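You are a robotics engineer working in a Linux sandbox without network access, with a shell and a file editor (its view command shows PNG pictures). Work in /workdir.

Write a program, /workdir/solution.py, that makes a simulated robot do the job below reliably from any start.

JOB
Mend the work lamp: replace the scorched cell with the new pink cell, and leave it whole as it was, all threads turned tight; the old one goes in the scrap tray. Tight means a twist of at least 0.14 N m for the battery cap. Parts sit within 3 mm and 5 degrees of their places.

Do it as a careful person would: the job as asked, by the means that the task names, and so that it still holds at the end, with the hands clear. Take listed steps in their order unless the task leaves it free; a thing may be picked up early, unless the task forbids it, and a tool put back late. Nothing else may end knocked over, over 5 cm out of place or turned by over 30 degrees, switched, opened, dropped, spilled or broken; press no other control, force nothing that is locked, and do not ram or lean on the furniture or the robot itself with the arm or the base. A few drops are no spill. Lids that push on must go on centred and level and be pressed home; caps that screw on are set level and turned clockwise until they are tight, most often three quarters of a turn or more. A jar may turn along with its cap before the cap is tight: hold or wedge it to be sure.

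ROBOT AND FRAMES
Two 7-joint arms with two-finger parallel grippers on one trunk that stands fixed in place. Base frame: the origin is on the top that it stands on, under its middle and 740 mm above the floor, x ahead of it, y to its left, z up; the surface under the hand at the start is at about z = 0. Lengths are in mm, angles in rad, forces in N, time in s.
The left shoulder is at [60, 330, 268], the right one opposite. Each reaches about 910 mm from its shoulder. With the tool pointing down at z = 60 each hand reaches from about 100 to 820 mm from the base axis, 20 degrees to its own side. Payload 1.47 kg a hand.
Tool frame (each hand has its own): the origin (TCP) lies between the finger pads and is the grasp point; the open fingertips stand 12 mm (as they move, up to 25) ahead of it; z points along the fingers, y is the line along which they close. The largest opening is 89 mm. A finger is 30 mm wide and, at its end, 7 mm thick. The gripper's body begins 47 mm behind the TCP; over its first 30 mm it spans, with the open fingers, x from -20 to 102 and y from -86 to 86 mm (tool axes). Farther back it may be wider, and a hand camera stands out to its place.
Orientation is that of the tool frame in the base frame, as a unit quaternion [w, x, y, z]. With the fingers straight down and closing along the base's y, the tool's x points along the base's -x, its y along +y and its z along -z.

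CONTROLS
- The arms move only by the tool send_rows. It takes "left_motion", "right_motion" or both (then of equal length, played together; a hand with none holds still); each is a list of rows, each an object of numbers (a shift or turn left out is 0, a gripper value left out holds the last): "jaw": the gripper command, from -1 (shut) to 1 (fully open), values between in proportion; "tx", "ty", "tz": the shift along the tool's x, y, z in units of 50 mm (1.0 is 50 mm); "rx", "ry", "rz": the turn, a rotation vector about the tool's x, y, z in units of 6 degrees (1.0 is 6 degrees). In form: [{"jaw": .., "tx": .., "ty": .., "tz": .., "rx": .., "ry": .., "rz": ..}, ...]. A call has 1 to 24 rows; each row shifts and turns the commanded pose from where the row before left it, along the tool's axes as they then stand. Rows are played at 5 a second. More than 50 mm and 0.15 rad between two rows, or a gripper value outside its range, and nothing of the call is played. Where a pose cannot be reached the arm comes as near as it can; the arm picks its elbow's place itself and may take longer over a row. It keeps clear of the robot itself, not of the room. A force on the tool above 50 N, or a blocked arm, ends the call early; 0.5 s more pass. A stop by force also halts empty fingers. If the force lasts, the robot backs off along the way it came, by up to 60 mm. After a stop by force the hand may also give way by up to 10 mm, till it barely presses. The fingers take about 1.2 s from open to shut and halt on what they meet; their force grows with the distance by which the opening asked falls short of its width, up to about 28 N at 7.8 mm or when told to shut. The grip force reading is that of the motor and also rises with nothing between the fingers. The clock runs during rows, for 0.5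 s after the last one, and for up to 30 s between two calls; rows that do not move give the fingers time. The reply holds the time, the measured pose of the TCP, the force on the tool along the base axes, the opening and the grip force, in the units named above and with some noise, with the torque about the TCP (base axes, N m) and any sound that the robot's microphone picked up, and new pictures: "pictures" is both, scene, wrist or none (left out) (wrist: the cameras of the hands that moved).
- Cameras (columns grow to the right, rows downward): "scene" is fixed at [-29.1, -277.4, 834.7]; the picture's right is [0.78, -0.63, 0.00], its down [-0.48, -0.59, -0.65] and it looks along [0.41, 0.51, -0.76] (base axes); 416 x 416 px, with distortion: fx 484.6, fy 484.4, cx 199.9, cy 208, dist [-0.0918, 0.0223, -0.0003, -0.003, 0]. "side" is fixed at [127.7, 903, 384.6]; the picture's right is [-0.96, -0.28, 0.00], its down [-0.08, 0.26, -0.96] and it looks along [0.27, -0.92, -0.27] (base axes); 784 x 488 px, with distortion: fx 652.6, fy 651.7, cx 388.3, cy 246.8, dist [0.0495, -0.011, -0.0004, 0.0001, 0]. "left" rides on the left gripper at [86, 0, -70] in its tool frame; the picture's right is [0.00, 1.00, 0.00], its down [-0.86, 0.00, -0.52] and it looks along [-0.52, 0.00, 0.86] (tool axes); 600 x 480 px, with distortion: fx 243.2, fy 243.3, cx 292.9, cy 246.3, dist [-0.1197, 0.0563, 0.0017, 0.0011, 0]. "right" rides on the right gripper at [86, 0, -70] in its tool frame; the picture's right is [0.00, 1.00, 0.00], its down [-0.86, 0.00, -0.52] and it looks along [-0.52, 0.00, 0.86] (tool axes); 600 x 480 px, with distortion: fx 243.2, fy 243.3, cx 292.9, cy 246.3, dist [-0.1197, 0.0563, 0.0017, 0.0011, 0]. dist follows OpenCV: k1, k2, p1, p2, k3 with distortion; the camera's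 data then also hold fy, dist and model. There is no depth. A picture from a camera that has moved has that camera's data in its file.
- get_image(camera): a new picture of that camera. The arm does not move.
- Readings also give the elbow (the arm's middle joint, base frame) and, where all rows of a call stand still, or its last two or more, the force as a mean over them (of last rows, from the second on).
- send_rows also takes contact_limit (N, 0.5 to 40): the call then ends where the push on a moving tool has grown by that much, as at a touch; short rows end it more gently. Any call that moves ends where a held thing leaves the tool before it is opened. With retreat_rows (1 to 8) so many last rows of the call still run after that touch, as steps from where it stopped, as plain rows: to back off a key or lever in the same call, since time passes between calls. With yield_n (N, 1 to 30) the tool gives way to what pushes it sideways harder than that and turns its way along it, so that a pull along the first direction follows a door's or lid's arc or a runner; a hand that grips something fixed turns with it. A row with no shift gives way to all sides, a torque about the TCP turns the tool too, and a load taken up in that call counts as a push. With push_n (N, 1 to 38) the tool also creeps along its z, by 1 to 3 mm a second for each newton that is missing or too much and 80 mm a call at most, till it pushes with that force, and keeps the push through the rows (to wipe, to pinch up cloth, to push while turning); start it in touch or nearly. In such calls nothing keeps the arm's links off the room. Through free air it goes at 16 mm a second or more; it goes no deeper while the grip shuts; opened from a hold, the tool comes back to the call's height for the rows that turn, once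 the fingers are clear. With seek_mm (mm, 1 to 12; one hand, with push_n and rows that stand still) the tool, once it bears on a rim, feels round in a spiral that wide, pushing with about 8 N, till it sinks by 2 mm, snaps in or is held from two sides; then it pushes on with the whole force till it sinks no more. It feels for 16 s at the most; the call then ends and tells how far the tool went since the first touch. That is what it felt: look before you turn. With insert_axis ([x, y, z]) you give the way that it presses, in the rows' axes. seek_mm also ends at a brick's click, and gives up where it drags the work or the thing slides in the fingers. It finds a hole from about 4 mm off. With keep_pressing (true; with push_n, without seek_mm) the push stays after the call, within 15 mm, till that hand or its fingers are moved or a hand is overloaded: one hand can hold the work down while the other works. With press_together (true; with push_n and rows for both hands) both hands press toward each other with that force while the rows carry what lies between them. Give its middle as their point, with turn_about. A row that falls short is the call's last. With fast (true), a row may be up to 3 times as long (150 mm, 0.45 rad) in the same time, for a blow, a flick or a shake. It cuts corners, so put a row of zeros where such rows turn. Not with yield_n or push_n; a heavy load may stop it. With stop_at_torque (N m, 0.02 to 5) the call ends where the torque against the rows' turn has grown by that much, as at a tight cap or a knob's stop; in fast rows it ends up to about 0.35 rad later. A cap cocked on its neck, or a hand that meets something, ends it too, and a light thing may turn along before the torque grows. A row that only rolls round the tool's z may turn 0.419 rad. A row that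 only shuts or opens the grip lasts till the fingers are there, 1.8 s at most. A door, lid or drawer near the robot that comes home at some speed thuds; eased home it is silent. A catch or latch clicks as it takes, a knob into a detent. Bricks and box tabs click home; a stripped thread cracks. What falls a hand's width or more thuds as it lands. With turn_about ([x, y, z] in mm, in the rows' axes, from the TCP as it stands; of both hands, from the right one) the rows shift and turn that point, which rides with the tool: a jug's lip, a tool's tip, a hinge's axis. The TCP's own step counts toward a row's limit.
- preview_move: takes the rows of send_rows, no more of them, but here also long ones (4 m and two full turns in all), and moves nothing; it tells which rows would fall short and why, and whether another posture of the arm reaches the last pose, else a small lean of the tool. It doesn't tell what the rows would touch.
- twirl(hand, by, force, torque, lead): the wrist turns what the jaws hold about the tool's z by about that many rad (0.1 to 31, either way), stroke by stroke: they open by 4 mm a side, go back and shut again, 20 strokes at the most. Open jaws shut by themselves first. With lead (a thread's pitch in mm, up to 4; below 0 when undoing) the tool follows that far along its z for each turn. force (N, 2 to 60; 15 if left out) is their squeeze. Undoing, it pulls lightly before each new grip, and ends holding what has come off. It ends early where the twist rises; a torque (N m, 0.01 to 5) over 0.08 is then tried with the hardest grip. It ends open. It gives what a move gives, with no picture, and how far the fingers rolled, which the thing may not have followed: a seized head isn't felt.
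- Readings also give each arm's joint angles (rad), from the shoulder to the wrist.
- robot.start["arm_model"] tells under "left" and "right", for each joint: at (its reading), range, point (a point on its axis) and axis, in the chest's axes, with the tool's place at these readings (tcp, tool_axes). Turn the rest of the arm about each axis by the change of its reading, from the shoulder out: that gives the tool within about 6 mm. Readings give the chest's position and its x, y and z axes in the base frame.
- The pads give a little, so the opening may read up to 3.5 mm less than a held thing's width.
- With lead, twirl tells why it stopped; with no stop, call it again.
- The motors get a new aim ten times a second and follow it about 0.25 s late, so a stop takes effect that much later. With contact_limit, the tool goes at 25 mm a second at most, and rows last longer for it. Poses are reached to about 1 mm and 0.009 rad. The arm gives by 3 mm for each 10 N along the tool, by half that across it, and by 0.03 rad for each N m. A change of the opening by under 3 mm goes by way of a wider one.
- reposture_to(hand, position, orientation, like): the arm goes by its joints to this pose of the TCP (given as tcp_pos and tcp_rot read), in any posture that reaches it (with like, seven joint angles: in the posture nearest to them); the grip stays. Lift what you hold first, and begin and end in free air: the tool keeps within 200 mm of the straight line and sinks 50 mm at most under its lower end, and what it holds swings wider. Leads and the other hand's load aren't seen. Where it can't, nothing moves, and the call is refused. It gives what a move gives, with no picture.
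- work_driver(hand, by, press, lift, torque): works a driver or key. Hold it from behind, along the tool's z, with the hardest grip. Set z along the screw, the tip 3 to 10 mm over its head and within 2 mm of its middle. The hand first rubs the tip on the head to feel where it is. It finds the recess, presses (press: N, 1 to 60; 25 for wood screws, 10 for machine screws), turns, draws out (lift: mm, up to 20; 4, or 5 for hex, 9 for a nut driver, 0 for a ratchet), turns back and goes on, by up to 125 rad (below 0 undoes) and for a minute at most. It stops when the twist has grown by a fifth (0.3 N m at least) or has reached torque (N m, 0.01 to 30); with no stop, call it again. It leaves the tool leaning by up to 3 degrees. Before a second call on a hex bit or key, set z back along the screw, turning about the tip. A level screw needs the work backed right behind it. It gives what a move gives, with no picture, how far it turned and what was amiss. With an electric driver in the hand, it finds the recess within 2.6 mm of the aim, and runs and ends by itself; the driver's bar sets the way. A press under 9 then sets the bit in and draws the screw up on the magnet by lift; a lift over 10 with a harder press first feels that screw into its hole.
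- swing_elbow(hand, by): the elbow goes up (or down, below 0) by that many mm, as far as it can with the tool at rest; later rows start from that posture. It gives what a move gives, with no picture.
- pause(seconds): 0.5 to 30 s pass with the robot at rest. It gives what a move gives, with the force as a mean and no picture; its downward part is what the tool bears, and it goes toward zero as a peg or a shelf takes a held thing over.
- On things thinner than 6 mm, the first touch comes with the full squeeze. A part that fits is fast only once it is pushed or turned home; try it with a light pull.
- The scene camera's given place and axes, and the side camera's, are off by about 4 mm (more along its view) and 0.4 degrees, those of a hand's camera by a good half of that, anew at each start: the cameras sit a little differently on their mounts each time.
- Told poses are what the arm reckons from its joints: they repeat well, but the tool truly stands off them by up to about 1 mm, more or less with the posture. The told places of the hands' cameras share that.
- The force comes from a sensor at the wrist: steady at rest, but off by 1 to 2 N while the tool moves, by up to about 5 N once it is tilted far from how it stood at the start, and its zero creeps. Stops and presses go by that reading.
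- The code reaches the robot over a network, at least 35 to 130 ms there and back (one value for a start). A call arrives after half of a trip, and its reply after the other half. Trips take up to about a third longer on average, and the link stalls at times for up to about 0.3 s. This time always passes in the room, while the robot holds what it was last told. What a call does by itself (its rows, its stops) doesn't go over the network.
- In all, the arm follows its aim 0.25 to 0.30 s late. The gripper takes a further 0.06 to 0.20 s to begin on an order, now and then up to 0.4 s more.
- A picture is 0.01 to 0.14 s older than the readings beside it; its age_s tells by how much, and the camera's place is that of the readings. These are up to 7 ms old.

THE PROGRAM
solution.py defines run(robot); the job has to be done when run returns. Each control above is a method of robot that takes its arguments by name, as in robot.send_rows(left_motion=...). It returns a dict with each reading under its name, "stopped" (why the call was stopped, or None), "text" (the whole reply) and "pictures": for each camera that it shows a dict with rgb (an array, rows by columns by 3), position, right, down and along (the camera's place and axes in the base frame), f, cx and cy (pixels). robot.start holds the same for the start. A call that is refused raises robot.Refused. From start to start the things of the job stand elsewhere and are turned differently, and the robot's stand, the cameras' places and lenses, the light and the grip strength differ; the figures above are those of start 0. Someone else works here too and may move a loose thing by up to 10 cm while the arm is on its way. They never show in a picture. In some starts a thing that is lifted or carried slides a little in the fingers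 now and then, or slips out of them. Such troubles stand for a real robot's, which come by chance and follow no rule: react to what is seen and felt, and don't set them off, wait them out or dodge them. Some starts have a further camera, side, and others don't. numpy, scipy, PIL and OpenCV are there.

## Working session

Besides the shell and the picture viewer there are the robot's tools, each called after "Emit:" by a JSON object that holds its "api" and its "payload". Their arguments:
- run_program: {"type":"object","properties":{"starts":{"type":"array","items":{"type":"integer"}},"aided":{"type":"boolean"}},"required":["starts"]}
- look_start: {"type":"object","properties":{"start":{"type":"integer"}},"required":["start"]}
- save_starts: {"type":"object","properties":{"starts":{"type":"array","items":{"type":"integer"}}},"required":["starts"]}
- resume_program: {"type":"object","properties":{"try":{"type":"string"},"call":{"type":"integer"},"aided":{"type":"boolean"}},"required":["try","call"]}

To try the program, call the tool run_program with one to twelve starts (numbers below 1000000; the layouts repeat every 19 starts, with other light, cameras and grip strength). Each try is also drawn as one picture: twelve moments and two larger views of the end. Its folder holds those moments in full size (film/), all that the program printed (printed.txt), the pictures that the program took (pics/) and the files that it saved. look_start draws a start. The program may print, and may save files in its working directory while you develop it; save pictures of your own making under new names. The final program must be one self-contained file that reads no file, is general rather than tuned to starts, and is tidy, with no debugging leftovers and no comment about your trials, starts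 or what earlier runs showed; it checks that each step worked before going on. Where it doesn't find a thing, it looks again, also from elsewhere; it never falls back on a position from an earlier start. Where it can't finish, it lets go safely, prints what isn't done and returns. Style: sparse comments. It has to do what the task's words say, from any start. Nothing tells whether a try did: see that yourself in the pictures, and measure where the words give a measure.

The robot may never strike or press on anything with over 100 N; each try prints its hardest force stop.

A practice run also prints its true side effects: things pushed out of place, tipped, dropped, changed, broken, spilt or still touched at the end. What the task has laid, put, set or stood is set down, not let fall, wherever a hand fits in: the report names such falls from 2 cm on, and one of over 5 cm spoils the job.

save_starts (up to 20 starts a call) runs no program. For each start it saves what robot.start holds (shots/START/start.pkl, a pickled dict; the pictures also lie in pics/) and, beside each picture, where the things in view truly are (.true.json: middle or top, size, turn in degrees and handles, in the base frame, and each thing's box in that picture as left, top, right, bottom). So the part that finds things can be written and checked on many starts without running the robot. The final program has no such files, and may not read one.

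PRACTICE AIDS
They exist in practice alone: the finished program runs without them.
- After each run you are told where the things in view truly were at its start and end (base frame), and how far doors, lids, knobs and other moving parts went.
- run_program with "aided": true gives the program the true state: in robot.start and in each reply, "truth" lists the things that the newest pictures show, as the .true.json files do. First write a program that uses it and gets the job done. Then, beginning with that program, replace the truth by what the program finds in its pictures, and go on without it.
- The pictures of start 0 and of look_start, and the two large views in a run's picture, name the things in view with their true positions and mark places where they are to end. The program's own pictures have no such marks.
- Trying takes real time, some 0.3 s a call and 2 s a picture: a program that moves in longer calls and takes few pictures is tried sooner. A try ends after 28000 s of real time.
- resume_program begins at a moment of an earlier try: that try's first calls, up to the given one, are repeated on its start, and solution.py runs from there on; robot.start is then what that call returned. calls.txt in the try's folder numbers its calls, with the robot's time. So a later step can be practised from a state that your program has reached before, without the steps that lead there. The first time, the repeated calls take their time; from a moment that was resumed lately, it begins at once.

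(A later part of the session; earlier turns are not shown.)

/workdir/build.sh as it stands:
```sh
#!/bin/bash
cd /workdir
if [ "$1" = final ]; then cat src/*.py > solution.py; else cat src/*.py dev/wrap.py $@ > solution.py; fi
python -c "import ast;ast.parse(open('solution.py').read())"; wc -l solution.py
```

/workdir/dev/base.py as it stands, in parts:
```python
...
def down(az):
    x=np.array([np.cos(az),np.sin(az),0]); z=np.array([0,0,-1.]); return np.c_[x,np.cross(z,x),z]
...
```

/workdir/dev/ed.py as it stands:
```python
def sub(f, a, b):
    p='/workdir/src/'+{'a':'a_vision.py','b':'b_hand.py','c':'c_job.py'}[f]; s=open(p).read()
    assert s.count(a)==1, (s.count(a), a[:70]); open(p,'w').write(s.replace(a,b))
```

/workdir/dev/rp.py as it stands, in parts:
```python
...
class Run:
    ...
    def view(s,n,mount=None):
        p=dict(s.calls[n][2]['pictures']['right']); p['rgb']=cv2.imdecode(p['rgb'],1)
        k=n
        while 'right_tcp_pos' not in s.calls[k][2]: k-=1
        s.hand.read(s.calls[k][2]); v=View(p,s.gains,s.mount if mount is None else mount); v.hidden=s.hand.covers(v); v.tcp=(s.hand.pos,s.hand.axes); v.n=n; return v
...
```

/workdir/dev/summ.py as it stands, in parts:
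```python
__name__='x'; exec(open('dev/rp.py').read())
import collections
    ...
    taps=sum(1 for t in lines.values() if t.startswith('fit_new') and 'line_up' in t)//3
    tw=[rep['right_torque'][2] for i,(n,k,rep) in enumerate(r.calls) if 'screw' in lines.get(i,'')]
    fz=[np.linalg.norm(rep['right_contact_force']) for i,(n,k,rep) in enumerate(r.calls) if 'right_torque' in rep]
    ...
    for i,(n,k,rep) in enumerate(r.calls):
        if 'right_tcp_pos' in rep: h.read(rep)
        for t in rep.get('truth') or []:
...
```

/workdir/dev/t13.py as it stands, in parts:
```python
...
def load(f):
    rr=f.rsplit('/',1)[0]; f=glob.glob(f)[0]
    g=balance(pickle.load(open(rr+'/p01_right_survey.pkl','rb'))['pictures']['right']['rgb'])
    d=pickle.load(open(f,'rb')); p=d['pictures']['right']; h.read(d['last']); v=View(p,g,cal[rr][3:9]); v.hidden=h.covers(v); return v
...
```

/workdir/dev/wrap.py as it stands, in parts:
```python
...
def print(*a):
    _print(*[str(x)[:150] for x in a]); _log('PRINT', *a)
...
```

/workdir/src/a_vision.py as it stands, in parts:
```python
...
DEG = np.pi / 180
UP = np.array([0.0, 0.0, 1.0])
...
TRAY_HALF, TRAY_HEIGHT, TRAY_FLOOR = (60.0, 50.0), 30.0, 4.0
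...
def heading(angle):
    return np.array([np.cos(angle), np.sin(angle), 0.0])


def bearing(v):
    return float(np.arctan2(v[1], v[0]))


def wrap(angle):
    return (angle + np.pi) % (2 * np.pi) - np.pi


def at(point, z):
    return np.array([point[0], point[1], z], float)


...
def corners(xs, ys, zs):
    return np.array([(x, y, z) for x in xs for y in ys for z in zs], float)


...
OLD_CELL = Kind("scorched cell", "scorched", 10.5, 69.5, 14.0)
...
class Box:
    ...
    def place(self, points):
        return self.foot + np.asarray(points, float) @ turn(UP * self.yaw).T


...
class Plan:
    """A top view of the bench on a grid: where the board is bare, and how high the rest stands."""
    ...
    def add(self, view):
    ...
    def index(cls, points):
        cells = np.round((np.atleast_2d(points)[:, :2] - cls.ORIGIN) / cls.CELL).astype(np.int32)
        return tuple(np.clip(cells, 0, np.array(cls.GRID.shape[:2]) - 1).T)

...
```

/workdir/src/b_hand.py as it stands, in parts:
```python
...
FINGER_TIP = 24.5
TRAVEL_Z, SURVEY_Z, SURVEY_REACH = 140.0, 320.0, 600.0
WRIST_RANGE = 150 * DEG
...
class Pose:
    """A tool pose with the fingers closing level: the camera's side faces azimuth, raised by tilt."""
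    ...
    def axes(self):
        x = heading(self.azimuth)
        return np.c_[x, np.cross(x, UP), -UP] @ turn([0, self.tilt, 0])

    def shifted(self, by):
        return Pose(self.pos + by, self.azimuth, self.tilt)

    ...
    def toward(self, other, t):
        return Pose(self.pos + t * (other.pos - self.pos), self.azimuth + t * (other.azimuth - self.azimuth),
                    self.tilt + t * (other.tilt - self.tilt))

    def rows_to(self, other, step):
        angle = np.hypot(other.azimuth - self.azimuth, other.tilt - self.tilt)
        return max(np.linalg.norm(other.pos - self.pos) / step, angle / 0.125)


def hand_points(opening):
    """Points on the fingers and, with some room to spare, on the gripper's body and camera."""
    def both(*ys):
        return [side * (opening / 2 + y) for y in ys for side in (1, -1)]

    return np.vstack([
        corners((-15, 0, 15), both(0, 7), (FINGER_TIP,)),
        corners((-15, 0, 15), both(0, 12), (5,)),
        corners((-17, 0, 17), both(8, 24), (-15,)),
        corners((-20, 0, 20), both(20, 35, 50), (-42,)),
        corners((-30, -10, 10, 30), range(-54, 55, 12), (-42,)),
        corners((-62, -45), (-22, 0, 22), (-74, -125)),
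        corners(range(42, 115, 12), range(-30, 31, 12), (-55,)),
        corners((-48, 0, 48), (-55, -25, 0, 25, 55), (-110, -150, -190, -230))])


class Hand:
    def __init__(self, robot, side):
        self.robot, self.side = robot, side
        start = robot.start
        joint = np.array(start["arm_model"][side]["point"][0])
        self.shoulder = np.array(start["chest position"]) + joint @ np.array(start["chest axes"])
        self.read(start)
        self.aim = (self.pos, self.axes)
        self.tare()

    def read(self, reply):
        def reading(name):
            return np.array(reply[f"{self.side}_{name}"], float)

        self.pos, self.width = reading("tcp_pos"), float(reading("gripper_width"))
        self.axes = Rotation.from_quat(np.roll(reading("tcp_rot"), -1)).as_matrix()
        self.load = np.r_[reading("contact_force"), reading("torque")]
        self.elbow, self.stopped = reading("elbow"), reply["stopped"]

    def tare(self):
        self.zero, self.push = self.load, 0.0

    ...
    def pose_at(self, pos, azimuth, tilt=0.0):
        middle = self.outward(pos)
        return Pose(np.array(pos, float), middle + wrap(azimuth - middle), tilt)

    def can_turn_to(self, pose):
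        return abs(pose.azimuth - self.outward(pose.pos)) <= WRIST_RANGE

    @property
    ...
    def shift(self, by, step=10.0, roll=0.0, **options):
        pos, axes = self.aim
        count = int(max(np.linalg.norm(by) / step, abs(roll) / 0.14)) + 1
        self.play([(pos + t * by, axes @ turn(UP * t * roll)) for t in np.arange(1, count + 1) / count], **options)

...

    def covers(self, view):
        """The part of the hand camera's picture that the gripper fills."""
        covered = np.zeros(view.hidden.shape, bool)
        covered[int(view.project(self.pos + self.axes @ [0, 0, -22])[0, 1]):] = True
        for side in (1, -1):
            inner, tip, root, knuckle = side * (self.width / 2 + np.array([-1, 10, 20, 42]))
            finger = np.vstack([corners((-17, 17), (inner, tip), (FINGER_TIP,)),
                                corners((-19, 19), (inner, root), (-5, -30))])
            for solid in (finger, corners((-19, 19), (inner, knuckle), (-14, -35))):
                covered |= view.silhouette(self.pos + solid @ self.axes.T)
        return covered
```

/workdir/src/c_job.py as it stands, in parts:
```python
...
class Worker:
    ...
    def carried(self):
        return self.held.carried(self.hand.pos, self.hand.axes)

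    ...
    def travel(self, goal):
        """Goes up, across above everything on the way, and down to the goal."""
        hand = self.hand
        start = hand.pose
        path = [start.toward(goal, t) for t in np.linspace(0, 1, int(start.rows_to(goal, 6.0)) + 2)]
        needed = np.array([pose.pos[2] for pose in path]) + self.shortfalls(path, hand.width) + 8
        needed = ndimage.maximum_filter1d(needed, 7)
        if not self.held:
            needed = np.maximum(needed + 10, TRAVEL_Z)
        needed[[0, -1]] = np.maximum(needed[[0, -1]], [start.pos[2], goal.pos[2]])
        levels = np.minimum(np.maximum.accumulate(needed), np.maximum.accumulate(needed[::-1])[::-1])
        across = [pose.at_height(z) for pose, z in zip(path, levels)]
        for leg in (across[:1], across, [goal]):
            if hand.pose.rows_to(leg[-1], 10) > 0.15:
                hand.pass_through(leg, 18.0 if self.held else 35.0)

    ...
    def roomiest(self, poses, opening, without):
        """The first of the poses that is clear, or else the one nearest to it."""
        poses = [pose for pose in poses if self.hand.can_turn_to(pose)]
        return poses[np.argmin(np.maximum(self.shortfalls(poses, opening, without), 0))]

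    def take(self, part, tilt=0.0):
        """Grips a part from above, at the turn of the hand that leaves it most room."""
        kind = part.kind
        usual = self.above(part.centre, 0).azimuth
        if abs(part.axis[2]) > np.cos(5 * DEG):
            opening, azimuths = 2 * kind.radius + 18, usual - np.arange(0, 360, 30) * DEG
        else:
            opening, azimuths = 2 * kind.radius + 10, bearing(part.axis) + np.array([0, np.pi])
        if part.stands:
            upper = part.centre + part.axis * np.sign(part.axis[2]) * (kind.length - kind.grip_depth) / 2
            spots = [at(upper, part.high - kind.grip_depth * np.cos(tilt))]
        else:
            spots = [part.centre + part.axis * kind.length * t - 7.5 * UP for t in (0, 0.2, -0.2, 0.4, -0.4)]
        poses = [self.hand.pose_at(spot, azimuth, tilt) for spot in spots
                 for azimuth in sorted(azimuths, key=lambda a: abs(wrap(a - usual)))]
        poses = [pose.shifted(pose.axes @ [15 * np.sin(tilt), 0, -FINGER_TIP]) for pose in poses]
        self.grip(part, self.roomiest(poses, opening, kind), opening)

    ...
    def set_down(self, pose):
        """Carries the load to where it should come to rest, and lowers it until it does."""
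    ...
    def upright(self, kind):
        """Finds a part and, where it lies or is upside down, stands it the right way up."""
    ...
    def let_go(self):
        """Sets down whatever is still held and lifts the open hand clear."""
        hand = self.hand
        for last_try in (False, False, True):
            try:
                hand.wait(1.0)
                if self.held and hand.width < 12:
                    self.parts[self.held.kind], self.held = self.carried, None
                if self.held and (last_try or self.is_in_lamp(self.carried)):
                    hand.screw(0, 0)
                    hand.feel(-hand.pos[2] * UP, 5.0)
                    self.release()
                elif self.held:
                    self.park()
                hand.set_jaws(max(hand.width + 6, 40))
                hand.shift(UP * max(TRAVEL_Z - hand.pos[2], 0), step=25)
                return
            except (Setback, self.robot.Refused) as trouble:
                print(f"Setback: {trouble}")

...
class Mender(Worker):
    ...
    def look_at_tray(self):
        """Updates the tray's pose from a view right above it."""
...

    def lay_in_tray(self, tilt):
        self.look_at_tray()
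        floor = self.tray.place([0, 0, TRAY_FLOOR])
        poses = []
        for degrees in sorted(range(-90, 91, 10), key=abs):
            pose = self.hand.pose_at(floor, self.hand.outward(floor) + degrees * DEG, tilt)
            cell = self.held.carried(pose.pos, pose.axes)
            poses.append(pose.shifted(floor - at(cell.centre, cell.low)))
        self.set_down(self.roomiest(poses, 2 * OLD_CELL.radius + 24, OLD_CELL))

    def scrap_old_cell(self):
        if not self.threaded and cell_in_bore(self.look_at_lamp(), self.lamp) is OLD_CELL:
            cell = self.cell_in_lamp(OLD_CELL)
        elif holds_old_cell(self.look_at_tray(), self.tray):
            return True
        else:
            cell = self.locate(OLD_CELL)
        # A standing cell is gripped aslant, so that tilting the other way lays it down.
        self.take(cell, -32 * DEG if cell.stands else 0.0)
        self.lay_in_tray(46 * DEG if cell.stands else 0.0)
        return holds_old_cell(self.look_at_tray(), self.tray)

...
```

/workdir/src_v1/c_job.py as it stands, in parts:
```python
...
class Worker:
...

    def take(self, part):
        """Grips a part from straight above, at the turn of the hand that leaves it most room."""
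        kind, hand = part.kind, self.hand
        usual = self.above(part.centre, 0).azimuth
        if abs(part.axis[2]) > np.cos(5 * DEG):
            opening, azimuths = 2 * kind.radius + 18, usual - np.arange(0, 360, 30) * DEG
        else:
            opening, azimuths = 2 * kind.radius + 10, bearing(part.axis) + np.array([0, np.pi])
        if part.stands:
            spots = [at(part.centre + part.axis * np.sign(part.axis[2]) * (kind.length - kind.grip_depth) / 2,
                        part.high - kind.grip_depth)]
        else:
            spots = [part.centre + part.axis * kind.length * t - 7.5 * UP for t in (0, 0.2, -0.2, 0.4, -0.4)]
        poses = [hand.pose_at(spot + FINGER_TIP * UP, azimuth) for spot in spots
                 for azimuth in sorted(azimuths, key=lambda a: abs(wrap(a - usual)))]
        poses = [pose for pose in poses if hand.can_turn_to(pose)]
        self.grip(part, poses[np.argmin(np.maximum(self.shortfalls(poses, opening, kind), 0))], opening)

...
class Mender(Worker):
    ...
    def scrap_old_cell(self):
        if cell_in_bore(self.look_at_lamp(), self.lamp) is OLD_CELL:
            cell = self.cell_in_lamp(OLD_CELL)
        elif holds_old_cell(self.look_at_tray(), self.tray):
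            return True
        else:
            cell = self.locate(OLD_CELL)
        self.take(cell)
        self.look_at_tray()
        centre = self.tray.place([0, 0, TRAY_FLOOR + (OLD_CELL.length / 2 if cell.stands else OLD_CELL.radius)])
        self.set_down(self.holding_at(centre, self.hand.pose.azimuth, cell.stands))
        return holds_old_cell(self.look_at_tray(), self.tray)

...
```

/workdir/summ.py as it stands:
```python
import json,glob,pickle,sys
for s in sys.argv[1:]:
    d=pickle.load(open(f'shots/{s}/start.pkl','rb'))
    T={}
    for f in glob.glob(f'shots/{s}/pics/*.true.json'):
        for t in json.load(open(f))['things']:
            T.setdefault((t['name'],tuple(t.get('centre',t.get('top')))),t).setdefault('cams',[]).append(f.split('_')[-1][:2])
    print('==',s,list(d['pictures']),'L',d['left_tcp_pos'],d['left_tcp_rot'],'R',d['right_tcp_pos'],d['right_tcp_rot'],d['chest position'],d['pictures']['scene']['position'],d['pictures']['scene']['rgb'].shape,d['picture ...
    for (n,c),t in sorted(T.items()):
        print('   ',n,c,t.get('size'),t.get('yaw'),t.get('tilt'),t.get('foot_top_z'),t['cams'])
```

```bash
cd /workdir && sed -i "s/if 'screw' in lines.get(i,'')\]/if '>screw>' in lines.get(i,'')]/" dev/summ.py && python dev/summ.py '011_*'; cat > dev/tr.py <<'E'
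__name__='x'; exec(open('dev/rp.py').read())
r=Run(sys.argv[1]); h=r.hand
lines={int(l.split()[0]):l.split()[2] for l in r.log.split('\n') if re.match(r'\d+ ',l)}
for i in range(int(sys.argv[2]),min(int(sys.argv[3])+1,len(r.calls))):
    n,k,rep=r.calls[i]
    if 'right_tcp_pos' in rep: h.read(rep)
    nm=re.sub('>(play|shift|pass_through)','',lines.get(i,'')).split('>')[-2:]
    print(i,'>'.join(nm),h.pos.round(1).tolist(),'az%.0f t%.0f'%(wrap(bearing(h.axes[:,1])+np.pi/2)/DEG,np.arcsin(h.axes[2,0])/DEG),'F',h.load[:3].tolist(),'w',h.width,'!' if rep.get('stopped') else '',*[f"{t['name'][:4]}{[int(x) for x in t['centre']]}/{t['tilt']}" for t in rep.get('truth') or [] if any(t['name'].startswith(w) for w in sys.argv[4:]) and 'centre' in t])
E
python dev/tr.py 011_start33 103 109 scor "scrap tray"; python dev/tr.py 011_start32 114 130 scor "scrap tray"; python dev/tr.py 011_start34 113 122 scor "scrap tray"; grep "^106 " runs/011_start33/log.txt | cut -c180-;  python - <<'E'
__name__='x'; exec(open('/workdir/dev/rp.py').read())
r=Run('011_start33'); print(r.calls[106][2]['text'][:400])
r=Run('011_start32'); 
for i in (118,122,123,124,127): print(i,r.calls[i][2].get('right_joint angles'),r.calls[i][2].get('right_elbow'))
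print(r.start['arm_model']['right']['range'])
E
```

```text
011_start32 [1, 17, 3, 72, 39, 36] taps 0 twist -0.24 0.03 F 15 117:sc[19 0 44]32 122:tray[-2 1 0]
011_start33 [1, 17, 2, 72, 22, 38, 94] taps 4 twist -0.26 0.23 F 15 103:sc[21 -1 43]32 108:tray[-1 -4 1] 128:pi[1 0 46]1 164:ba[1 0 17] 228:lamp[-1 0 4] 229:pi[-2 0 44] 229:ba[-1 0 18] 231:lamp[1 0 -4]
011_start34 [1, 17, 2, 72, 31, 3, 26, 96] taps 1 twist -0.24 0.22 F 16 77:lamp[1 0 2] 116:sc[22 0 47]31 117:tray[-2 1 0] 119:tray[0 -2 0] 120:tray[0 -3 1] 140:pi[0 0 46] 164:ba[1 1 17] 225:lamp[1 0 -2] 228:lamp[0 0 2] 229:pi[0 -1 44] 229:ba[0 -1 18] 231:lamp[-1 -1 -2]
103 look_at_tray>look [432.8, -164.9, 298.7] az180 t-0 F [0.0, 0.0, 0.0] w 88.7  scor[333, 166, 96]/32 scra[352, 167, 25]/0
104 set_down>travel [358.0, 124.7, 65.5] az100 t46 F [-0.3, 0.0, -1.2] w 20.9  scor[350, 169, 49]/78 scra[352, 167, 25]/0
105 set_down>travel [359.2, 123.9, 62.5] az100 t46 F [-0.3, -0.1, -0.9] w 20.9  scor[351, 169, 46]/78 scra[352, 167, 25]/0
106 set_down>feel [359.0, 124.5, 60.4] az100 t46 F [-0.3, 0.4, -0.7] w 20.9 ! scor[351, 169, 44]/78 scra[352, 167, 25]/0
107 release>set_jaws [359.3, 124.1, 61.2] az100 t46 F [1.0, 1.5, 2.0] w 34.5  scor[349, 164, 25]/90 scra[352, 166, 25]/0
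108 set_down>release [361.3, 104.7, 78.0] az100 t46 F [-0.2, 0.1, -0.4] w 34.8  scor[349, 161, 25]/90 scra[351, 163, 25]/0
109 look>travel [361.9, 104.8, 139.6] az100 t46 F [-0.1, -0.7, -0.3] w 34.8  scor[349, 161, 25]/90 scra[351, 163, 25]/0
114 shut_on>set_jaws [316.0, -79.7, 101.0] az180 t-32 F [0.7, 0.2, 0.4] w 20.7  scor[322, -80, 53]/0 scra[352, 117, 25]/0
115 look>travel [315.4, -79.6, 160.3] az180 t-32 F [0.4, 0.0, -0.7] w 20.7  scor[321, -80, 112]/0 scra[352, 117, 25]/0
116 look>travel [351.4, 116.9, 139.4] az180 t0 F [-0.2, 0.2, -0.5] w 20.7  scor[331, 117, 95]/32 scra[352, 117, 25]/0
117 look_at_tray>look [351.4, 116.9, 139.4] az180 t0 F [-0.2, 0.2, -0.5] w 20.7  scor[332, 117, 95]/32 scra[352, 117, 25]/0
118 set_down>travel [310.8, 112.2, 89.9] az20 t42 F [0.8, -0.1, -0.5] w 20.7  scor[352, 127, 70]/72 scra[352, 117, 25]/0
119 set_down>travel [308.3, 110.9, 62.7] az7 t46 F [1.2, -0.1, -0.5] w 20.7  scor[353, 116, 46]/75 scra[352, 117, 25]/0
120 set_down>feel [308.5, 111.9, 49.1] az7 t46 F [0.9, -0.1, -0.1] w 20.7 ! scor[353, 117, 32]/76 scra[352, 117, 25]/0
121 release>set_jaws [308.5, 112.0, 49.5] az7 t46 F [2.2, -0.5, 0.9] w 34.8  scor[358, 115, 25]/90 scra[351, 118, 25]/0
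122 set_down>release [288.7, 109.3, 67.9] az7 t46 F [0.9, -0.1, -0.1] w 34.8  scor[357, 115, 25]/90 scra[350, 118, 25]/0
123 look>travel [288.7, 109.4, 139.8] az7 t46 F [0.7, -0.1, -0.2] w 34.8  scor[357, 115, 25]/90 scra[350, 118, 25]/0
124 look>travel [324.7, 113.5, 140.8] az102 t21 F [-0.6, 0.3, -0.3] w 34.8  scor[357, 115, 25]/90 scra[350, 118, 25]/0
125 look>travel [324.0, 113.1, 140.4] az102 t21 F [-0.1, 0.3, -0.1] w 34.8  scor[357, 115, 25]/90 scra[350, 118, 25]/0
126 let_go>wait [324.0, 113.1, 140.4] az102 t21 F [-0.2, 0.3, -0.1] w 34.8  scor[357, 115, 25]/90 scra[350, 118, 25]/0
127 let_go>set_jaws [324.0, 113.1, 140.3] az102 t21 F [-0.2, 0.3, -0.1] w 40.8  scor[357, 115, 25]/90 scra[350, 118, 25]/0
128 let_go [324.0, 113.1, 140.3] az102 t21 F [-0.1, 0.3, -0.1] w 40.8  scor[357, 115, 25]/90 scra[350, 118, 25]/0
129 look>travel [324.0, 113.1, 140.3] az102 t21 F [-0.1, 0.3, -0.1] w 40.8  scor[357, 115, 25]/90 scra[350, 118, 25]/0
130 let_go>wait [324.0, 113.1, 140.3] az102 t21 F [0.0, 0.3, -0.1] w 40.8  scor[357, 115, 25]/90 scra[350, 118, 25]/0
113 shut_on>set_jaws [317.0, 69.5, 101.4] az-180 t-32 F [0.9, 0.2, 0.4] w 20.8  scor[322, 70, 53]/0 scra[352, 267, 25]/0
114 look>travel [316.8, 69.2, 161.9] az-180 t-32 F [1.0, 0.3, -0.6] w 20.3  scor[322, 69, 111]/0 scra[352, 267, 25]/0
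115 look>travel [350.2, 268.3, 140.9] az-180 t-0 F [-0.1, 0.1, 0.0] w 20.3  scor[328, 269, 94]/31 scra[352, 267, 25]/0
116 look_at_tray>look [350.2, 268.3, 140.9] az-180 t-0 F [-0.1, 0.1, 0.0] w 20.3  scor[328, 268, 94]/31 scra[352, 267, 25]/0
117 set_down>travel [361.6, 222.2, 63.6] az104 t46 F [-1.2, 0.6, 0.9] w 20.3  scor[350, 270, 48]/78 scra[350, 268, 25]/0
118 set_down>feel [361.6, 222.6, 61.3] az104 t46 F [-0.8, 1.5, 1.1] w 20.3 ! scor[350, 270, 46]/78 scra[350, 267, 25]/0
119 release>set_jaws [362.0, 223.0, 62.1] az104 t46 F [0.3, 2.1, 3.1] w 34.3  scor[352, 263, 24]/90 scra[350, 266, 25]/0
120 set_down>release [365.9, 203.9, 79.6] az104 t46 F [-0.9, 0.5, 0.8] w 34.8  scor[352, 259, 25]/90 scra[350, 263, 25]/0
121 look>travel [366.9, 203.7, 139.7] az104 t46 F [-1.3, 0.1, 0.5] w 34.8  scor[352, 259, 25]/90 scra[350, 263, 25]/0
122 look>travel [351.4, 268.0, 140.9] az180 t-0 F [-0.1, 0.1, 0.8] w 34.8  scor[352, 259, 25]/90 scra[350, 263, 25]/0
ped in row 3 (right hand): the force on the tool changed by as much as was asked; the 
time_s: 187.9
left_tcp_pos: [340.5, 559.7, 357.6]
left_tcp_rot: [0.0, 0.001, 1.0, 0.001]
left_contact_force: [0.3, 0.0, -0.4]
left_torque: [0.01, 0.04, -0.01]
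left_gripper_width: 88.7
left_grasp_force: 0.1
left_joint angles: [1.059, -1.162, -0.846, 1.955, -0.857, 2.0, -2.951]
left_elbow: [-29.9, 572.1, 416.1]
right_tcp_pos: [359.0, 124.5, 60.4]
right_tcp_rot: [-0.298, 0.593, 0.704, 0.252]
right_co
118 [1.758, 0.541, -0.312, 2.098, 1.902, -0.541, -0.881] [39.9, -137.0, 493.2]
122 [1.745, 0.716, -0.227, 1.918, 2.061, -0.757, -0.775] [31.1, -101.0, 456.0]
123 [1.676, 0.55, -0.162, 1.894, 2.126, -0.871, -0.967] [48.1, -132.9, 490.9]
124 [0.148, 1.559, 1.89, 1.705, 1.599, -1.522, -3.068] [342.0, -237.0, 288.0]
127 [0.148, 1.557, 1.887, 1.71, 1.597, -1.522, -3.061] [342.0, -238.0, 289.2]
[[-3.05433, 3.05433], [-2.02458, 2.05949], [-3.05433, 3.05433], [-0.05236, 3.15905], [-3.05433, 3.05433], [-1.65806, 3.10669], [-3.05433, 3.05433]]
```

```bash
cd /workdir && python - <<'E'
exec(open('dev/ed.py').read())
sub('b','''        corners((-15, 0, 15), both(0, 7), (FINGER_TIP,)),
        corners((-15, 0, 15), both(0, 12), (5,)),
        corners((-17, 0, 17), both(8, 24), (-15,)),
        corners((-20, 0, 20), both(20, 35, 50), (-42,)),
        corners((-30, -10, 10, 30), range(-54, 55, 12), (-42,)),
''','''        corners((-15, -8, 0, 8, 15), both(0, 7), np.arange(FINGER_TIP, 5, -5)),
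        corners((-15, 0, 15), both(0, 6, 12), (5, 0, -5, -10)),
        corners((-17, 0, 17), both(8, 16, 24), (-15, -22, -29, -36)),
        corners((-20, 0, 20), both(20, 35, 50), (-42,)),
        corners((-30, -10, 10, 30), range(-54, 55, 12), (-42, -50)),
''')
sub('b','''        return abs(pose.azimuth - self.outward(pose.pos)) <= WRIST_RANGE
''','''        """Whether the wrist stays in range, off the trunk, and bent: straight, it may flip over."""
        outward, along = self.outward(pose.pos), pose.axes[:, 2]
        return (abs(pose.azimuth - outward) <= WRIST_RANGE and along @ heading(outward) < 0.42
                and (pose.pos - 220 * along)[0] > 130)
''')
sub('b','''        return max(np.linalg.norm(other.pos - self.pos) / step, angle / 0.125)
''','''        return max(np.linalg.norm(other.pos - self.pos) / step, angle / 0.125)

    def route_to(self, other):
        """Close poses along the way; wide turns are made with the tool upright."""
        stops = [self, other]
        if abs(other.azimuth - self.azimuth) > 15 * DEG:
            stops[1:1] = [Pose(self.pos, self.azimuth), Pose(other.pos, other.azimuth)]
        return [a.toward(b, t) for a, b in zip(stops, stops[1:]) for t in np.linspace(0, 1, int(a.rows_to(b, 6)) + 2)]
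''')
sub('c','path = [start.toward(goal, t) for t in np.linspace(0, 1, int(start.rows_to(goal, 6.0)) + 2)]','path = start.route_to(goal)')
sub('b','''        self.elbow, self.stopped = reading("elbow"), reply["stopped"]''','''        self.joints, self.elbow, self.stopped = reading("joint angles"), reading("elbow"), reply["stopped"]''')
sub('b','''        self.aim = (self.pos, self.axes)
        self.tare()
''','''        self.aim = (self.pos, self.axes)
        self.rest = {name: list(map(float, start[f"{side}_{reading}"]))
                     for name, reading in (("position", "tcp_pos"), ("orientation", "tcp_rot"), ("like", "joint angles"))}
        self.tare()
''')
sub('b','''    def covers(self''','''    def unwind(self):
        """Where the arm has twisted itself up, takes it back to its first posture."""
        if self.joints[5] < 0.1 or np.abs(self.joints[[2, 4]]).max() > 1.6:
            self.shift(UP * (SURVEY_Z - self.pos[2]), step=25)
            self.read(self.robot.reposture_to(hand=self.side, **self.rest))
            self.aim = (self.pos, self.axes)

    def covers(self''')
sub('c','''step=25)
                return
''','''step=25)
                hand.unwind()
                return
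''')
sub('c','def take(self, part, tilt=0.0):','def take(self, part):')
sub('c','kind.grip_depth * np.cos(tilt))]','kind.grip_depth)]')
sub('c','''        poses = [self.hand.pose_at(spot, azimuth, tilt) for spot in spots''','''        poses = [self.hand.pose_at(spot + FINGER_TIP * UP, azimuth) for spot in spots''')
sub('c','''        poses = [pose.shifted(pose.axes @ [15 * np.sin(tilt), 0, -FINGER_TIP]) for pose in poses]
''','')
sub('c','''        # A standing cell is gripped aslant, so that tilting the other way lays it down.
        self.take(cell, -32 * DEG if cell.stands else 0.0)
        self.lay_in_tray(46 * DEG if cell.stands else 0.0)
''','''        self.take(cell)
        self.lay_in_tray()
''')
s=open('src/c_job.py').read()
a=s.index('    def lay_in_tray'); b=s.index('    def scrap_old_cell')
s=s[:a]+'''    def lay_in_tray(self):
        """A cell that hangs from the fingers is tilted onto its side, where the arm has room for that."""
        self.look_at_tray()
        floor = self.tray.place([0, 0, TRAY_FLOOR])
        poses = []
        for tilt in (62, 56, 0) if self.carried.stands else (0,):
            for degrees in np.r_[60:151:10, 50:-151:-10]:
                pose = self.hand.pose_at(floor, self.hand.outward(floor) + degrees * DEG, tilt * DEG)
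                cell = self.held.carried(pose.pos, pose.axes)
                poses.append(pose.shifted(floor - at(cell.centre, cell.low)))
        self.set_down(self.roomiest(poses, 2 * OLD_CELL.radius + 24, OLD_CELL))

'''+s[b:]
open('src/c_job.py','w').write(s)
E
./build.sh
```

```text
1392 solution.py
```

Emit:
{"api": "run_program", "payload": {"starts": [32,34,35,36], "aided": true}}

```text
start 32: the program ran to its end; ended at 382 s after 236 calls; force stops 0; side effects: none; picture: runs/012_start32/film.png
truly, at the start (base frame, mm): pink cell middle [287.0, -188.0, 45.0], turned -141.0 degrees; battery cap middle [322.0, -80.0, 79.0], turned -90.0 degrees; scrap tin top [352.0, 117.0, 14.0], turned -90.0 degrees; scrap tray middle [352.0, 117.0, 25.0], turned -90.0 degrees; work lamp middle [321.0, -58.0, 40.0], turned -90.0 degrees; repair board middle [367.0, -58.0, 13.0], turned -90.0 degrees; folded t-shirt middle [317.0, 385.0, 52.0], turned -90.0 degrees; folded t-shirt middle [322.0, 380.0, 31.0], turned -89.0 degrees; folded t-shirt middle [325.0, 384.0, 10.0], turned -91.0 degrees; work lamp leaflet middle [619.0, -116.0, 133.0], turned -89.0 degrees
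truly, at the end (base frame, mm): pink cell middle [321.0, -80.0, 53.0], turned -126.0 degrees; battery cap middle [321.0, -80.0, 79.0], turned 23.0 degrees; scorched cell middle [337.0, 118.0, 25.0], turned -153.0 degrees; scrap tin top [352.0, 118.0, 14.0], turned -90.0 degrees; scrap tray middle [352.0, 118.0, 25.0], turned -90.0 degrees; work lamp middle [319.0, -58.0, 40.0], turned -89.0 degrees; repair board middle [367.0, -57.0, 13.0], turned -90.0 degrees; folded t-shirt middle [317.0, 385.0, 52.0], turned -90.0 degrees; folded t-shirt middle [322.0, 380.0, 31.0], turned -89.0 degrees; folded t-shirt middle [325.0, 384.0, 10.0], turned -91.0 degrees; work lamp leaflet middle [619.0, -116.0, 133.0], turned -89.0 degrees; module holder middle [418.0, 816.0, 12.0], turned -90.0 degrees
The lamp is mended.

start 34: the program ran to its end; ended at 388 s after 237 calls; force stops 0; side effects: none; picture: runs/012_start34/film.png
truly, at the start (base frame, mm): pink cell middle [301.0, -101.0, 45.0], turned -99.0 degrees; battery cap middle [322.0, 70.0, 79.0], turned -90.0 degrees; scrap tin top [352.0, 267.0, 14.0], turned -90.0 degrees; scrap tray middle [352.0, 267.0, 25.0], turned -90.0 degrees; work lamp middle [320.0, 92.0, 40.0], turned -90.0 degrees; repair board middle [367.0, 92.0, 13.0], turned -90.0 degrees; folded t-shirt middle [317.0, 535.0, 52.0], turned -90.0 degrees; folded t-shirt middle [322.0, 530.0, 31.0], turned -89.0 degrees; work lamp leaflet middle [614.0, 1.0, 133.0], turned -91.0 degrees; folded t-shirt middle [325.0, 534.0, 10.0], turned -91.0 degrees
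truly, at the end (base frame, mm): pink cell middle [322.0, 71.0, 53.0], turned -101.0 degrees; battery cap middle [321.0, 71.0, 79.0], turned 6.0 degrees; scorched cell middle [343.0, 270.0, 25.0], turned -146.0 degrees; scrap tin top [352.0, 267.0, 14.0], turned -90.0 degrees; scrap tray middle [352.0, 267.0, 25.0], turned -90.0 degrees; work lamp middle [320.0, 93.0, 40.0], turned -90.0 degrees; repair board middle [367.0, 92.0, 13.0], turned -90.0 degrees; folded t-shirt middle [317.0, 535.0, 52.0], turned -90.0 degrees; folded t-shirt middle [322.0, 530.0, 31.0], turned -89.0 degrees; folded t-shirt middle [325.0, 534.0, 10.0], turned -91.0 degrees; work lamp leaflet middle [614.0, 1.0, 133.0], turned -91.0 degrees
The lamp is mended.

start 35: the program ran to its end; ended at 386 s after 240 calls; force stops 0; side effects: none; picture: runs/012_start35/film.png
truly, at the start (base frame, mm): pink cell middle [249.0, -139.0, 45.0], turned -17.0 degrees; battery cap middle [272.0, 20.0, 79.0], turned -90.0 degrees; scrap tin top [302.0, 217.0, 14.0], turned -90.0 degrees; work lamp leaflet middle [551.0, -33.0, 133.0], turned -90.0 degrees; scrap tray middle [302.0, 217.0, 25.0], turned -90.0 degrees; work lamp middle [270.0, 42.0, 40.0], turned -90.0 degrees; repair board middle [317.0, 42.0, 13.0], turned -90.0 degrees; folded t-shirt middle [268.0, 485.0, 52.0], turned -90.0 degrees; folded t-shirt middle [272.0, 480.0, 31.0], turned -89.0 degrees; folded t-shirt middle [275.0, 484.0, 10.0], turned -91.0 degrees; blue t-shirt middle [279.0, -401.0, 25.0], its own corners (two of the hem, then the upper outer ends) [[278.0, -315.0, 2.0], [246.0, -399.0, 14.0], [378.0, -378.0, 1.0], [205.0, -385.0, 1.0]], the middle of its top edge [366.0, -467.0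, 3.0], 19% lying open
truly, at the end (base frame, mm): pink cell middle [271.0, 21.0, 53.0], turned -17.0 degrees; battery cap middle [272.0, 21.0, 79.0], turned 8.0 degrees; scorched cell middle [288.0, 218.0, 25.0], turned -144.0 degrees; scrap tin top [302.0, 217.0, 14.0], turned -90.0 degrees; scrap tray middle [302.0, 217.0, 25.0], turned -90.0 degrees; work lamp middle [270.0, 43.0, 40.0], turned -90.0 degrees; repair board middle [317.0, 42.0, 13.0], turned -90.0 degrees; folded t-shirt middle [268.0, 485.0, 52.0], turned -90.0 degrees; folded t-shirt middle [272.0, 480.0, 31.0], turned -89.0 degrees; folded t-shirt middle [275.0, 484.0, 10.0], turned -91.0 degrees; work lamp leaflet middle [551.0, -33.0, 133.0], turned -90.0 degrees
The lamp is mended.

start 36: the program ran to its end; ended at 400 s after 235 calls; force stops 0; side effects: none; picture: runs/012_start36/film.png
truly, at the start (base frame, mm): pink cell middle [393.0, -34.0, 45.0], turned 162.0 degrees; battery cap middle [322.0, 70.0, 79.0], turned -90.0 degrees; scrap tin top [352.0, 267.0, 14.0], turned -90.0 degrees; work lamp middle [320.0, 92.0, 40.0], turned -90.0 degrees; scrap tray middle [352.0, 267.0, 25.0], turned -90.0 degrees; work lamp leaflet middle [627.0, 36.0, 133.0], turned -92.0 degrees; repair board middle [367.0, 92.0, 13.0], turned -90.0 degrees; folded t-shirt middle [317.0, 535.0, 52.0], turned -90.0 degrees; blue t-shirt middle [329.0, -350.0, 25.0], its own corners (two of the hem, then the upper outer ends) [[328.0, -265.0, 2.0], [296.0, -349.0, 14.0], [429.0, -328.0, 1.0], [255.0, -335.0, 1.0]], the middle of its top edge [416.0, -417.0, 3.0], 19% lying open; folded t-shirt middle [322.0, 530.0, 31.0], turned -89.0 degrees; folded t-shirt middle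 [325.0, 534.0, 10.0], turned -91.0 degrees
truly, at the end (base frame, mm): pink cell middle [321.0, 71.0, 53.0], turned 159.0 degrees; battery cap middle [321.0, 71.0, 79.0], turned 7.0 degrees; scorched cell middle [349.0, 276.0, 25.0], turned -146.0 degrees; scrap tin top [352.0, 267.0, 14.0], turned -90.0 degrees; scrap tray middle [352.0, 267.0, 25.0], turned -90.0 degrees; work lamp middle [319.0, 93.0, 40.0], turned -89.0 degrees; repair board middle [367.0, 92.0, 13.0], turned -90.0 degrees; folded t-shirt middle [317.0, 535.0, 52.0], turned -90.0 degrees; folded t-shirt middle [322.0, 530.0, 31.0], turned -89.0 degrees; folded t-shirt middle [325.0, 534.0, 10.0], turned -91.0 degrees; work lamp leaflet middle [627.0, 36.0, 133.0], turned -92.0 degrees
The lamp is mended.
```

```bash
cd /workdir && python dev/summ.py '012_*'; for s in 32 35 36; do n=$(grep -m1 "lay_in_tray>set_down" runs/012_start$s/log.txt | cut -d' ' -f1); python dev/tr.py 012_start$s $n $((n+4)) scor; done; cat > dev/joints.py <<'E'
__name__='x'; exec(open('/workdir/dev/rp.py').read())
for d in [x for a in sys.argv[1:] for x in sorted(glob.glob('runs/'+a))]:
    r=Run(d); J=np.array([c[2]['right_joint angles']+c[2]['right_elbow'] for c in r.calls if 'right_elbow' in c[2]]); print(d[-3:],J.min(0).round(1).tolist(),J.max(0).round(1).tolist())
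E
python dev/joints.py '012*' '010_start3*'; ls runs/012_start35/film | head -30; grep -m1 "lay_in_tray>set_down>feel" runs/012_start35/log.txt | cut -c1-60
```

```text
012_start32 [1, 17, 3, 72, 21, 26, 96] taps 1 twist -0.23 0.23 F 16 104:sc[0 0 45]1 128:pi[0 -1 45]1 152:ba[1 -1 19] 216:lamp[-2 0 3] 217:pi[-1 0 44] 217:ba[0 0 19] 219:lamp[0 0 -2]
012_start34 [1, 17, 2, 72, 22, 26, 97] taps 1 twist -0.25 0.25 F 15 65:lamp[0 0 2] 103:sc[1 0 45] 128:pi[1 0 45] 152:ba[1 0 19] 216:lamp[-1 -1 3] 217:pi[-1 0 45] 217:ba[0 0 19] 219:lamp[0 2 -4]
012_start35 [1, 17, 2, 72, 22, 30, 96] taps 2 twist -0.25 0.22 F 17 103:sc[1 0 44]1 128:pi[0 0 45] 156:ba[0 0 17] 160:lamp[0 -2 -1] 220:lamp[0 0 4] 221:pi[-1 0 43] 221:ba[0 0 17] 223:lamp[0 2 -3]
012_start36 [1, 17, 2, 72, 22, 25, 96] taps 1 twist -0.25 0.22 F 14 49:lamp[-1 1 2] 75:lamp[-1 0 2] 103:sc[-1 -1 45] 127:pi[-1 0 45] 151:ba[0 1 18] 216:pi[-1 0 44] 216:ba[0 0 18] 218:lamp[1 0 -2]
105 set_down>travel [369.3, 82.2, 85.4] az117 t62 F [-0.8, 0.1, -1.7] w 20.7  scor[351, 117, 64]/61
106 set_down>travel [368.7, 80.9, 76.5] az117 t62 F [-0.6, 0.2, -1.4] w 20.7  scor[351, 116, 55]/61
107 set_down>feel [369.7, 81.5, 58.6] az117 t62 F [-0.8, -0.1, -1.8] w 20.7 ! scor[351, 117, 39]/66
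108 release>set_jaws [369.9, 81.7, 59.6] az117 t62 F [-0.7, 0.2, -0.8] w 34.8  scor[337, 118, 25]/90
109 set_down>release [379.5, 60.8, 71.1] az117 t62 F [-0.8, 0.0, -0.7] w 34.8  scor[337, 118, 25]/90
104 set_down>travel [323.9, 185.4, 85.1] az126 t62 F [-0.3, -2.9, -1.4] w 20.8  scor[301, 217, 64]/62
105 set_down>travel [323.7, 184.7, 75.1] az127 t62 F [-0.8, -3.3, -1.0] w 20.8  scor[300, 216, 54]/62
106 set_down>feel [323.8, 185.6, 59.3] az127 t62 F [-0.5, -2.8, -1.1] w 20.8 ! scor[300, 218, 39]/64
107 release>set_jaws [324.0, 185.4, 60.5] az127 t62 F [-0.5, -2.6, -0.5] w 34.8  scor[288, 218, 25]/90
108 set_down>release [337.0, 166.4, 72.3] az126 t62 F [-0.5, -2.8, -0.2] w 34.8  scor[288, 218, 25]/90
104 set_down>travel [374.3, 234.2, 85.2] az124 t62 F [0.5, -0.5, -1.2] w 20.9  scor[352, 267, 64]/62
105 set_down>travel [373.2, 234.9, 75.9] az124 t62 F [0.1, -0.3, -1.0] w 20.9  scor[351, 267, 55]/62
106 set_down>feel [372.9, 234.8, 59.3] az124 t62 F [0.1, 0.2, -0.9] w 20.9 ! scor[351, 268, 39]/65
107 release>set_jaws [373.1, 234.8, 59.6] az124 t62 F [0.1, -0.1, 0.0] w 34.9  scor[349, 276, 25]/90
108 set_down>release [385.4, 215.0, 71.7] az124 t62 F [0.3, 0.2, -0.4] w 34.9  scor[349, 276, 25]/90
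t32 [0.6, -0.6, -0.6, 1.9, -0.3, 0.5, -2.6, -45.0, -464.2, 494.9] [1.3, 0.5, 0.2, 2.9, 1.4, 1.6, 2.6, 217.0, -198.9, 566.1]
t34 [0.0, -0.3, -0.3, 1.1, -0.4, 0.6, -2.6, 8.1, -357.9, 383.1] [1.3, 1.1, 0.9, 2.7, 0.6, 1.5, 2.6, 324.2, -115.0, 566.1]
t35 [-0.2, -0.7, -0.1, 1.6, -0.4, 0.6, -2.6, -91.0, -401.9, 404.9] [1.0, 1.0, 1.1, 2.9, 0.6, 1.4, 2.6, 322.0, -167.9, 566.1]
t36 [0.0, -0.2, -0.3, 1.2, -0.4, 0.6, -2.6, 49.0, -348.0, 379.0] [1.2, 1.1, 1.0, 2.3, 0.6, 1.4, 2.6, 326.9, -119.0, 565.0]
t30 [-0.1, -0.6, -0.9, 1.3, -1.5, 0.4, -2.7, -3.0, -469.1, 401.0] [1.4, 0.9, 0.7, 2.8, 0.2, 1.9, 2.5, 326.1, -170.8, 565.1]
t31 [0.1, -0.6, -0.3, 1.1, -1.4, 0.4, -2.7, -49.2, -389.2, 385.2] [1.2, 1.0, 0.6, 2.9, 0.3, 2.0, 2.5, 329.0, -127.1, 565.0]
00_0s.png
01_26s.png
02_48s.png
03_73s.png
04_90s.png
05_119s.png
06_141s.png
07_180s.png
08_215s.png
09_269s.png
10_315s.png
11_386s.png
106 182.9 scrap_old_cell>lay_in_tray>set_down>feel>shift>pla
```

```bash
cd /workdir && python - <<'E'
import cv2,numpy as np
a=[cv2.resize(cv2.imread(f'runs/012_start35/film/{n}.png'),(640,640)) for n in ('07_180s','11_386s')]
cv2.imwrite('v/m.jpg',np.hstack(a))
E
```

```text
(no output)
```

View /workdir/v/m.jpg

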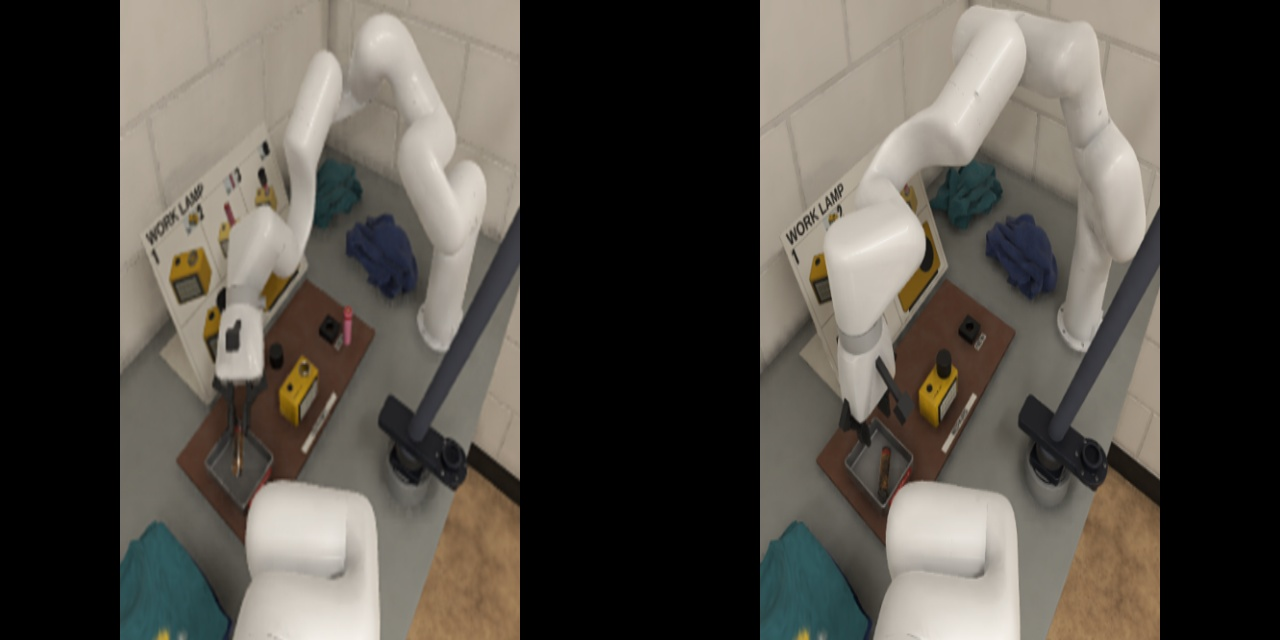

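```bash
cd /workdir && cat > dev/u5.py <<'E'
__name__='x'; exec(open('/workdir/dev/rp.py').read())
for name in ('012_start35','012_start32','012_start34'):
    r=Run(name); L=[t for t in r.start['truth'] if 'leaflet' in t['name']][0]; print(L)
    P=Plan()
    for n,t in r.pics:
        if n<25 and ('surveys' in t or n==2): P.add(r.view(n))
    y=L['centre'][1]+60
    print([(x,int(P.ground[P.index([x,y])][0])) for x in range(int(L['centre'][0])-120,int(L['centre'][0])+60,20)])
m=r.start['arm_model']['right']; A=np.array(m['tool_axes']); print([( (np.array(p)-m['tcp'])@A.T).round().tolist() for p in m['point'][4:]], m['axis'][4:])
E
python dev/u5.py; python - <<'E'
import cv2
a=cv2.imread('/workdir/start0/pics/000_side.png'); cv2.imwrite('/workdir/v/m.jpg',a)
E
```

```text
{'name': 'work lamp leaflet', 'centre': [551.0, -33.0, 133.0], 'size': [420.0, 193.0, 265.0], 'yaw': -90.0, 'tilt': 0, 'foot_top_z': [0.0, 265.0]}
[(431, 10), (451, 0), (471, 28), (491, 68), (511, 108), (531, 148), (551, 188), (571, 228), (591, 268)]
{'name': 'work lamp leaflet', 'centre': [619.0, -116.0, 133.0], 'size': [420.0, 193.0, 265.0], 'yaw': -89.0, 'tilt': 0, 'foot_top_z': [0.0, 265.0]}
[(499, 0), (519, 0), (539, 28), (559, 68), (579, 108), (599, 148), (619, 188), (639, 228), (659, 228)]
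{'name': 'work lamp leaflet', 'centre': [614.0, 1.0, 133.0], 'size': [420.0, 193.0, 265.0], 'yaw': -91.0, 'tilt': 0, 'foot_top_z': [0.0, 265.0]}
[(494, 0), (514, 0), (534, 5), (554, 44), (574, 64), (594, 64), (614, 71), (634, 96), (654, 126)]
[[52.0, -56.0, -247.0], [52.0, -56.0, -247.0], [-0.0, -0.0, -150.0]] [[0.6789, 0.7309, -0.0694], [-0.7327, 0.6806, 0.0], [-0.0002, -0.0002, -1.0]]
```

View /workdir/v/m.jpg

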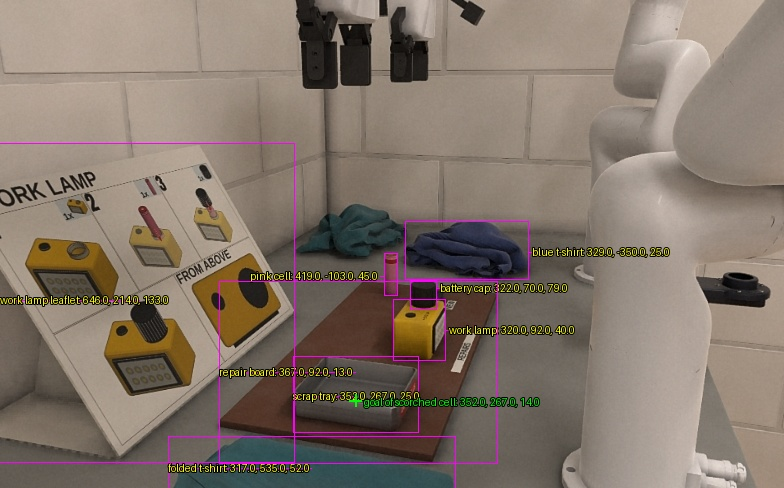

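```bash
cd /workdir && python - <<'E'
exec(open('dev/ed.py').read())
sub('b','(-110, -150, -190, -230))])','(-110, -150, -190, -230, -280))])')
E
./build.sh
```

```text
1392 solution.py
```

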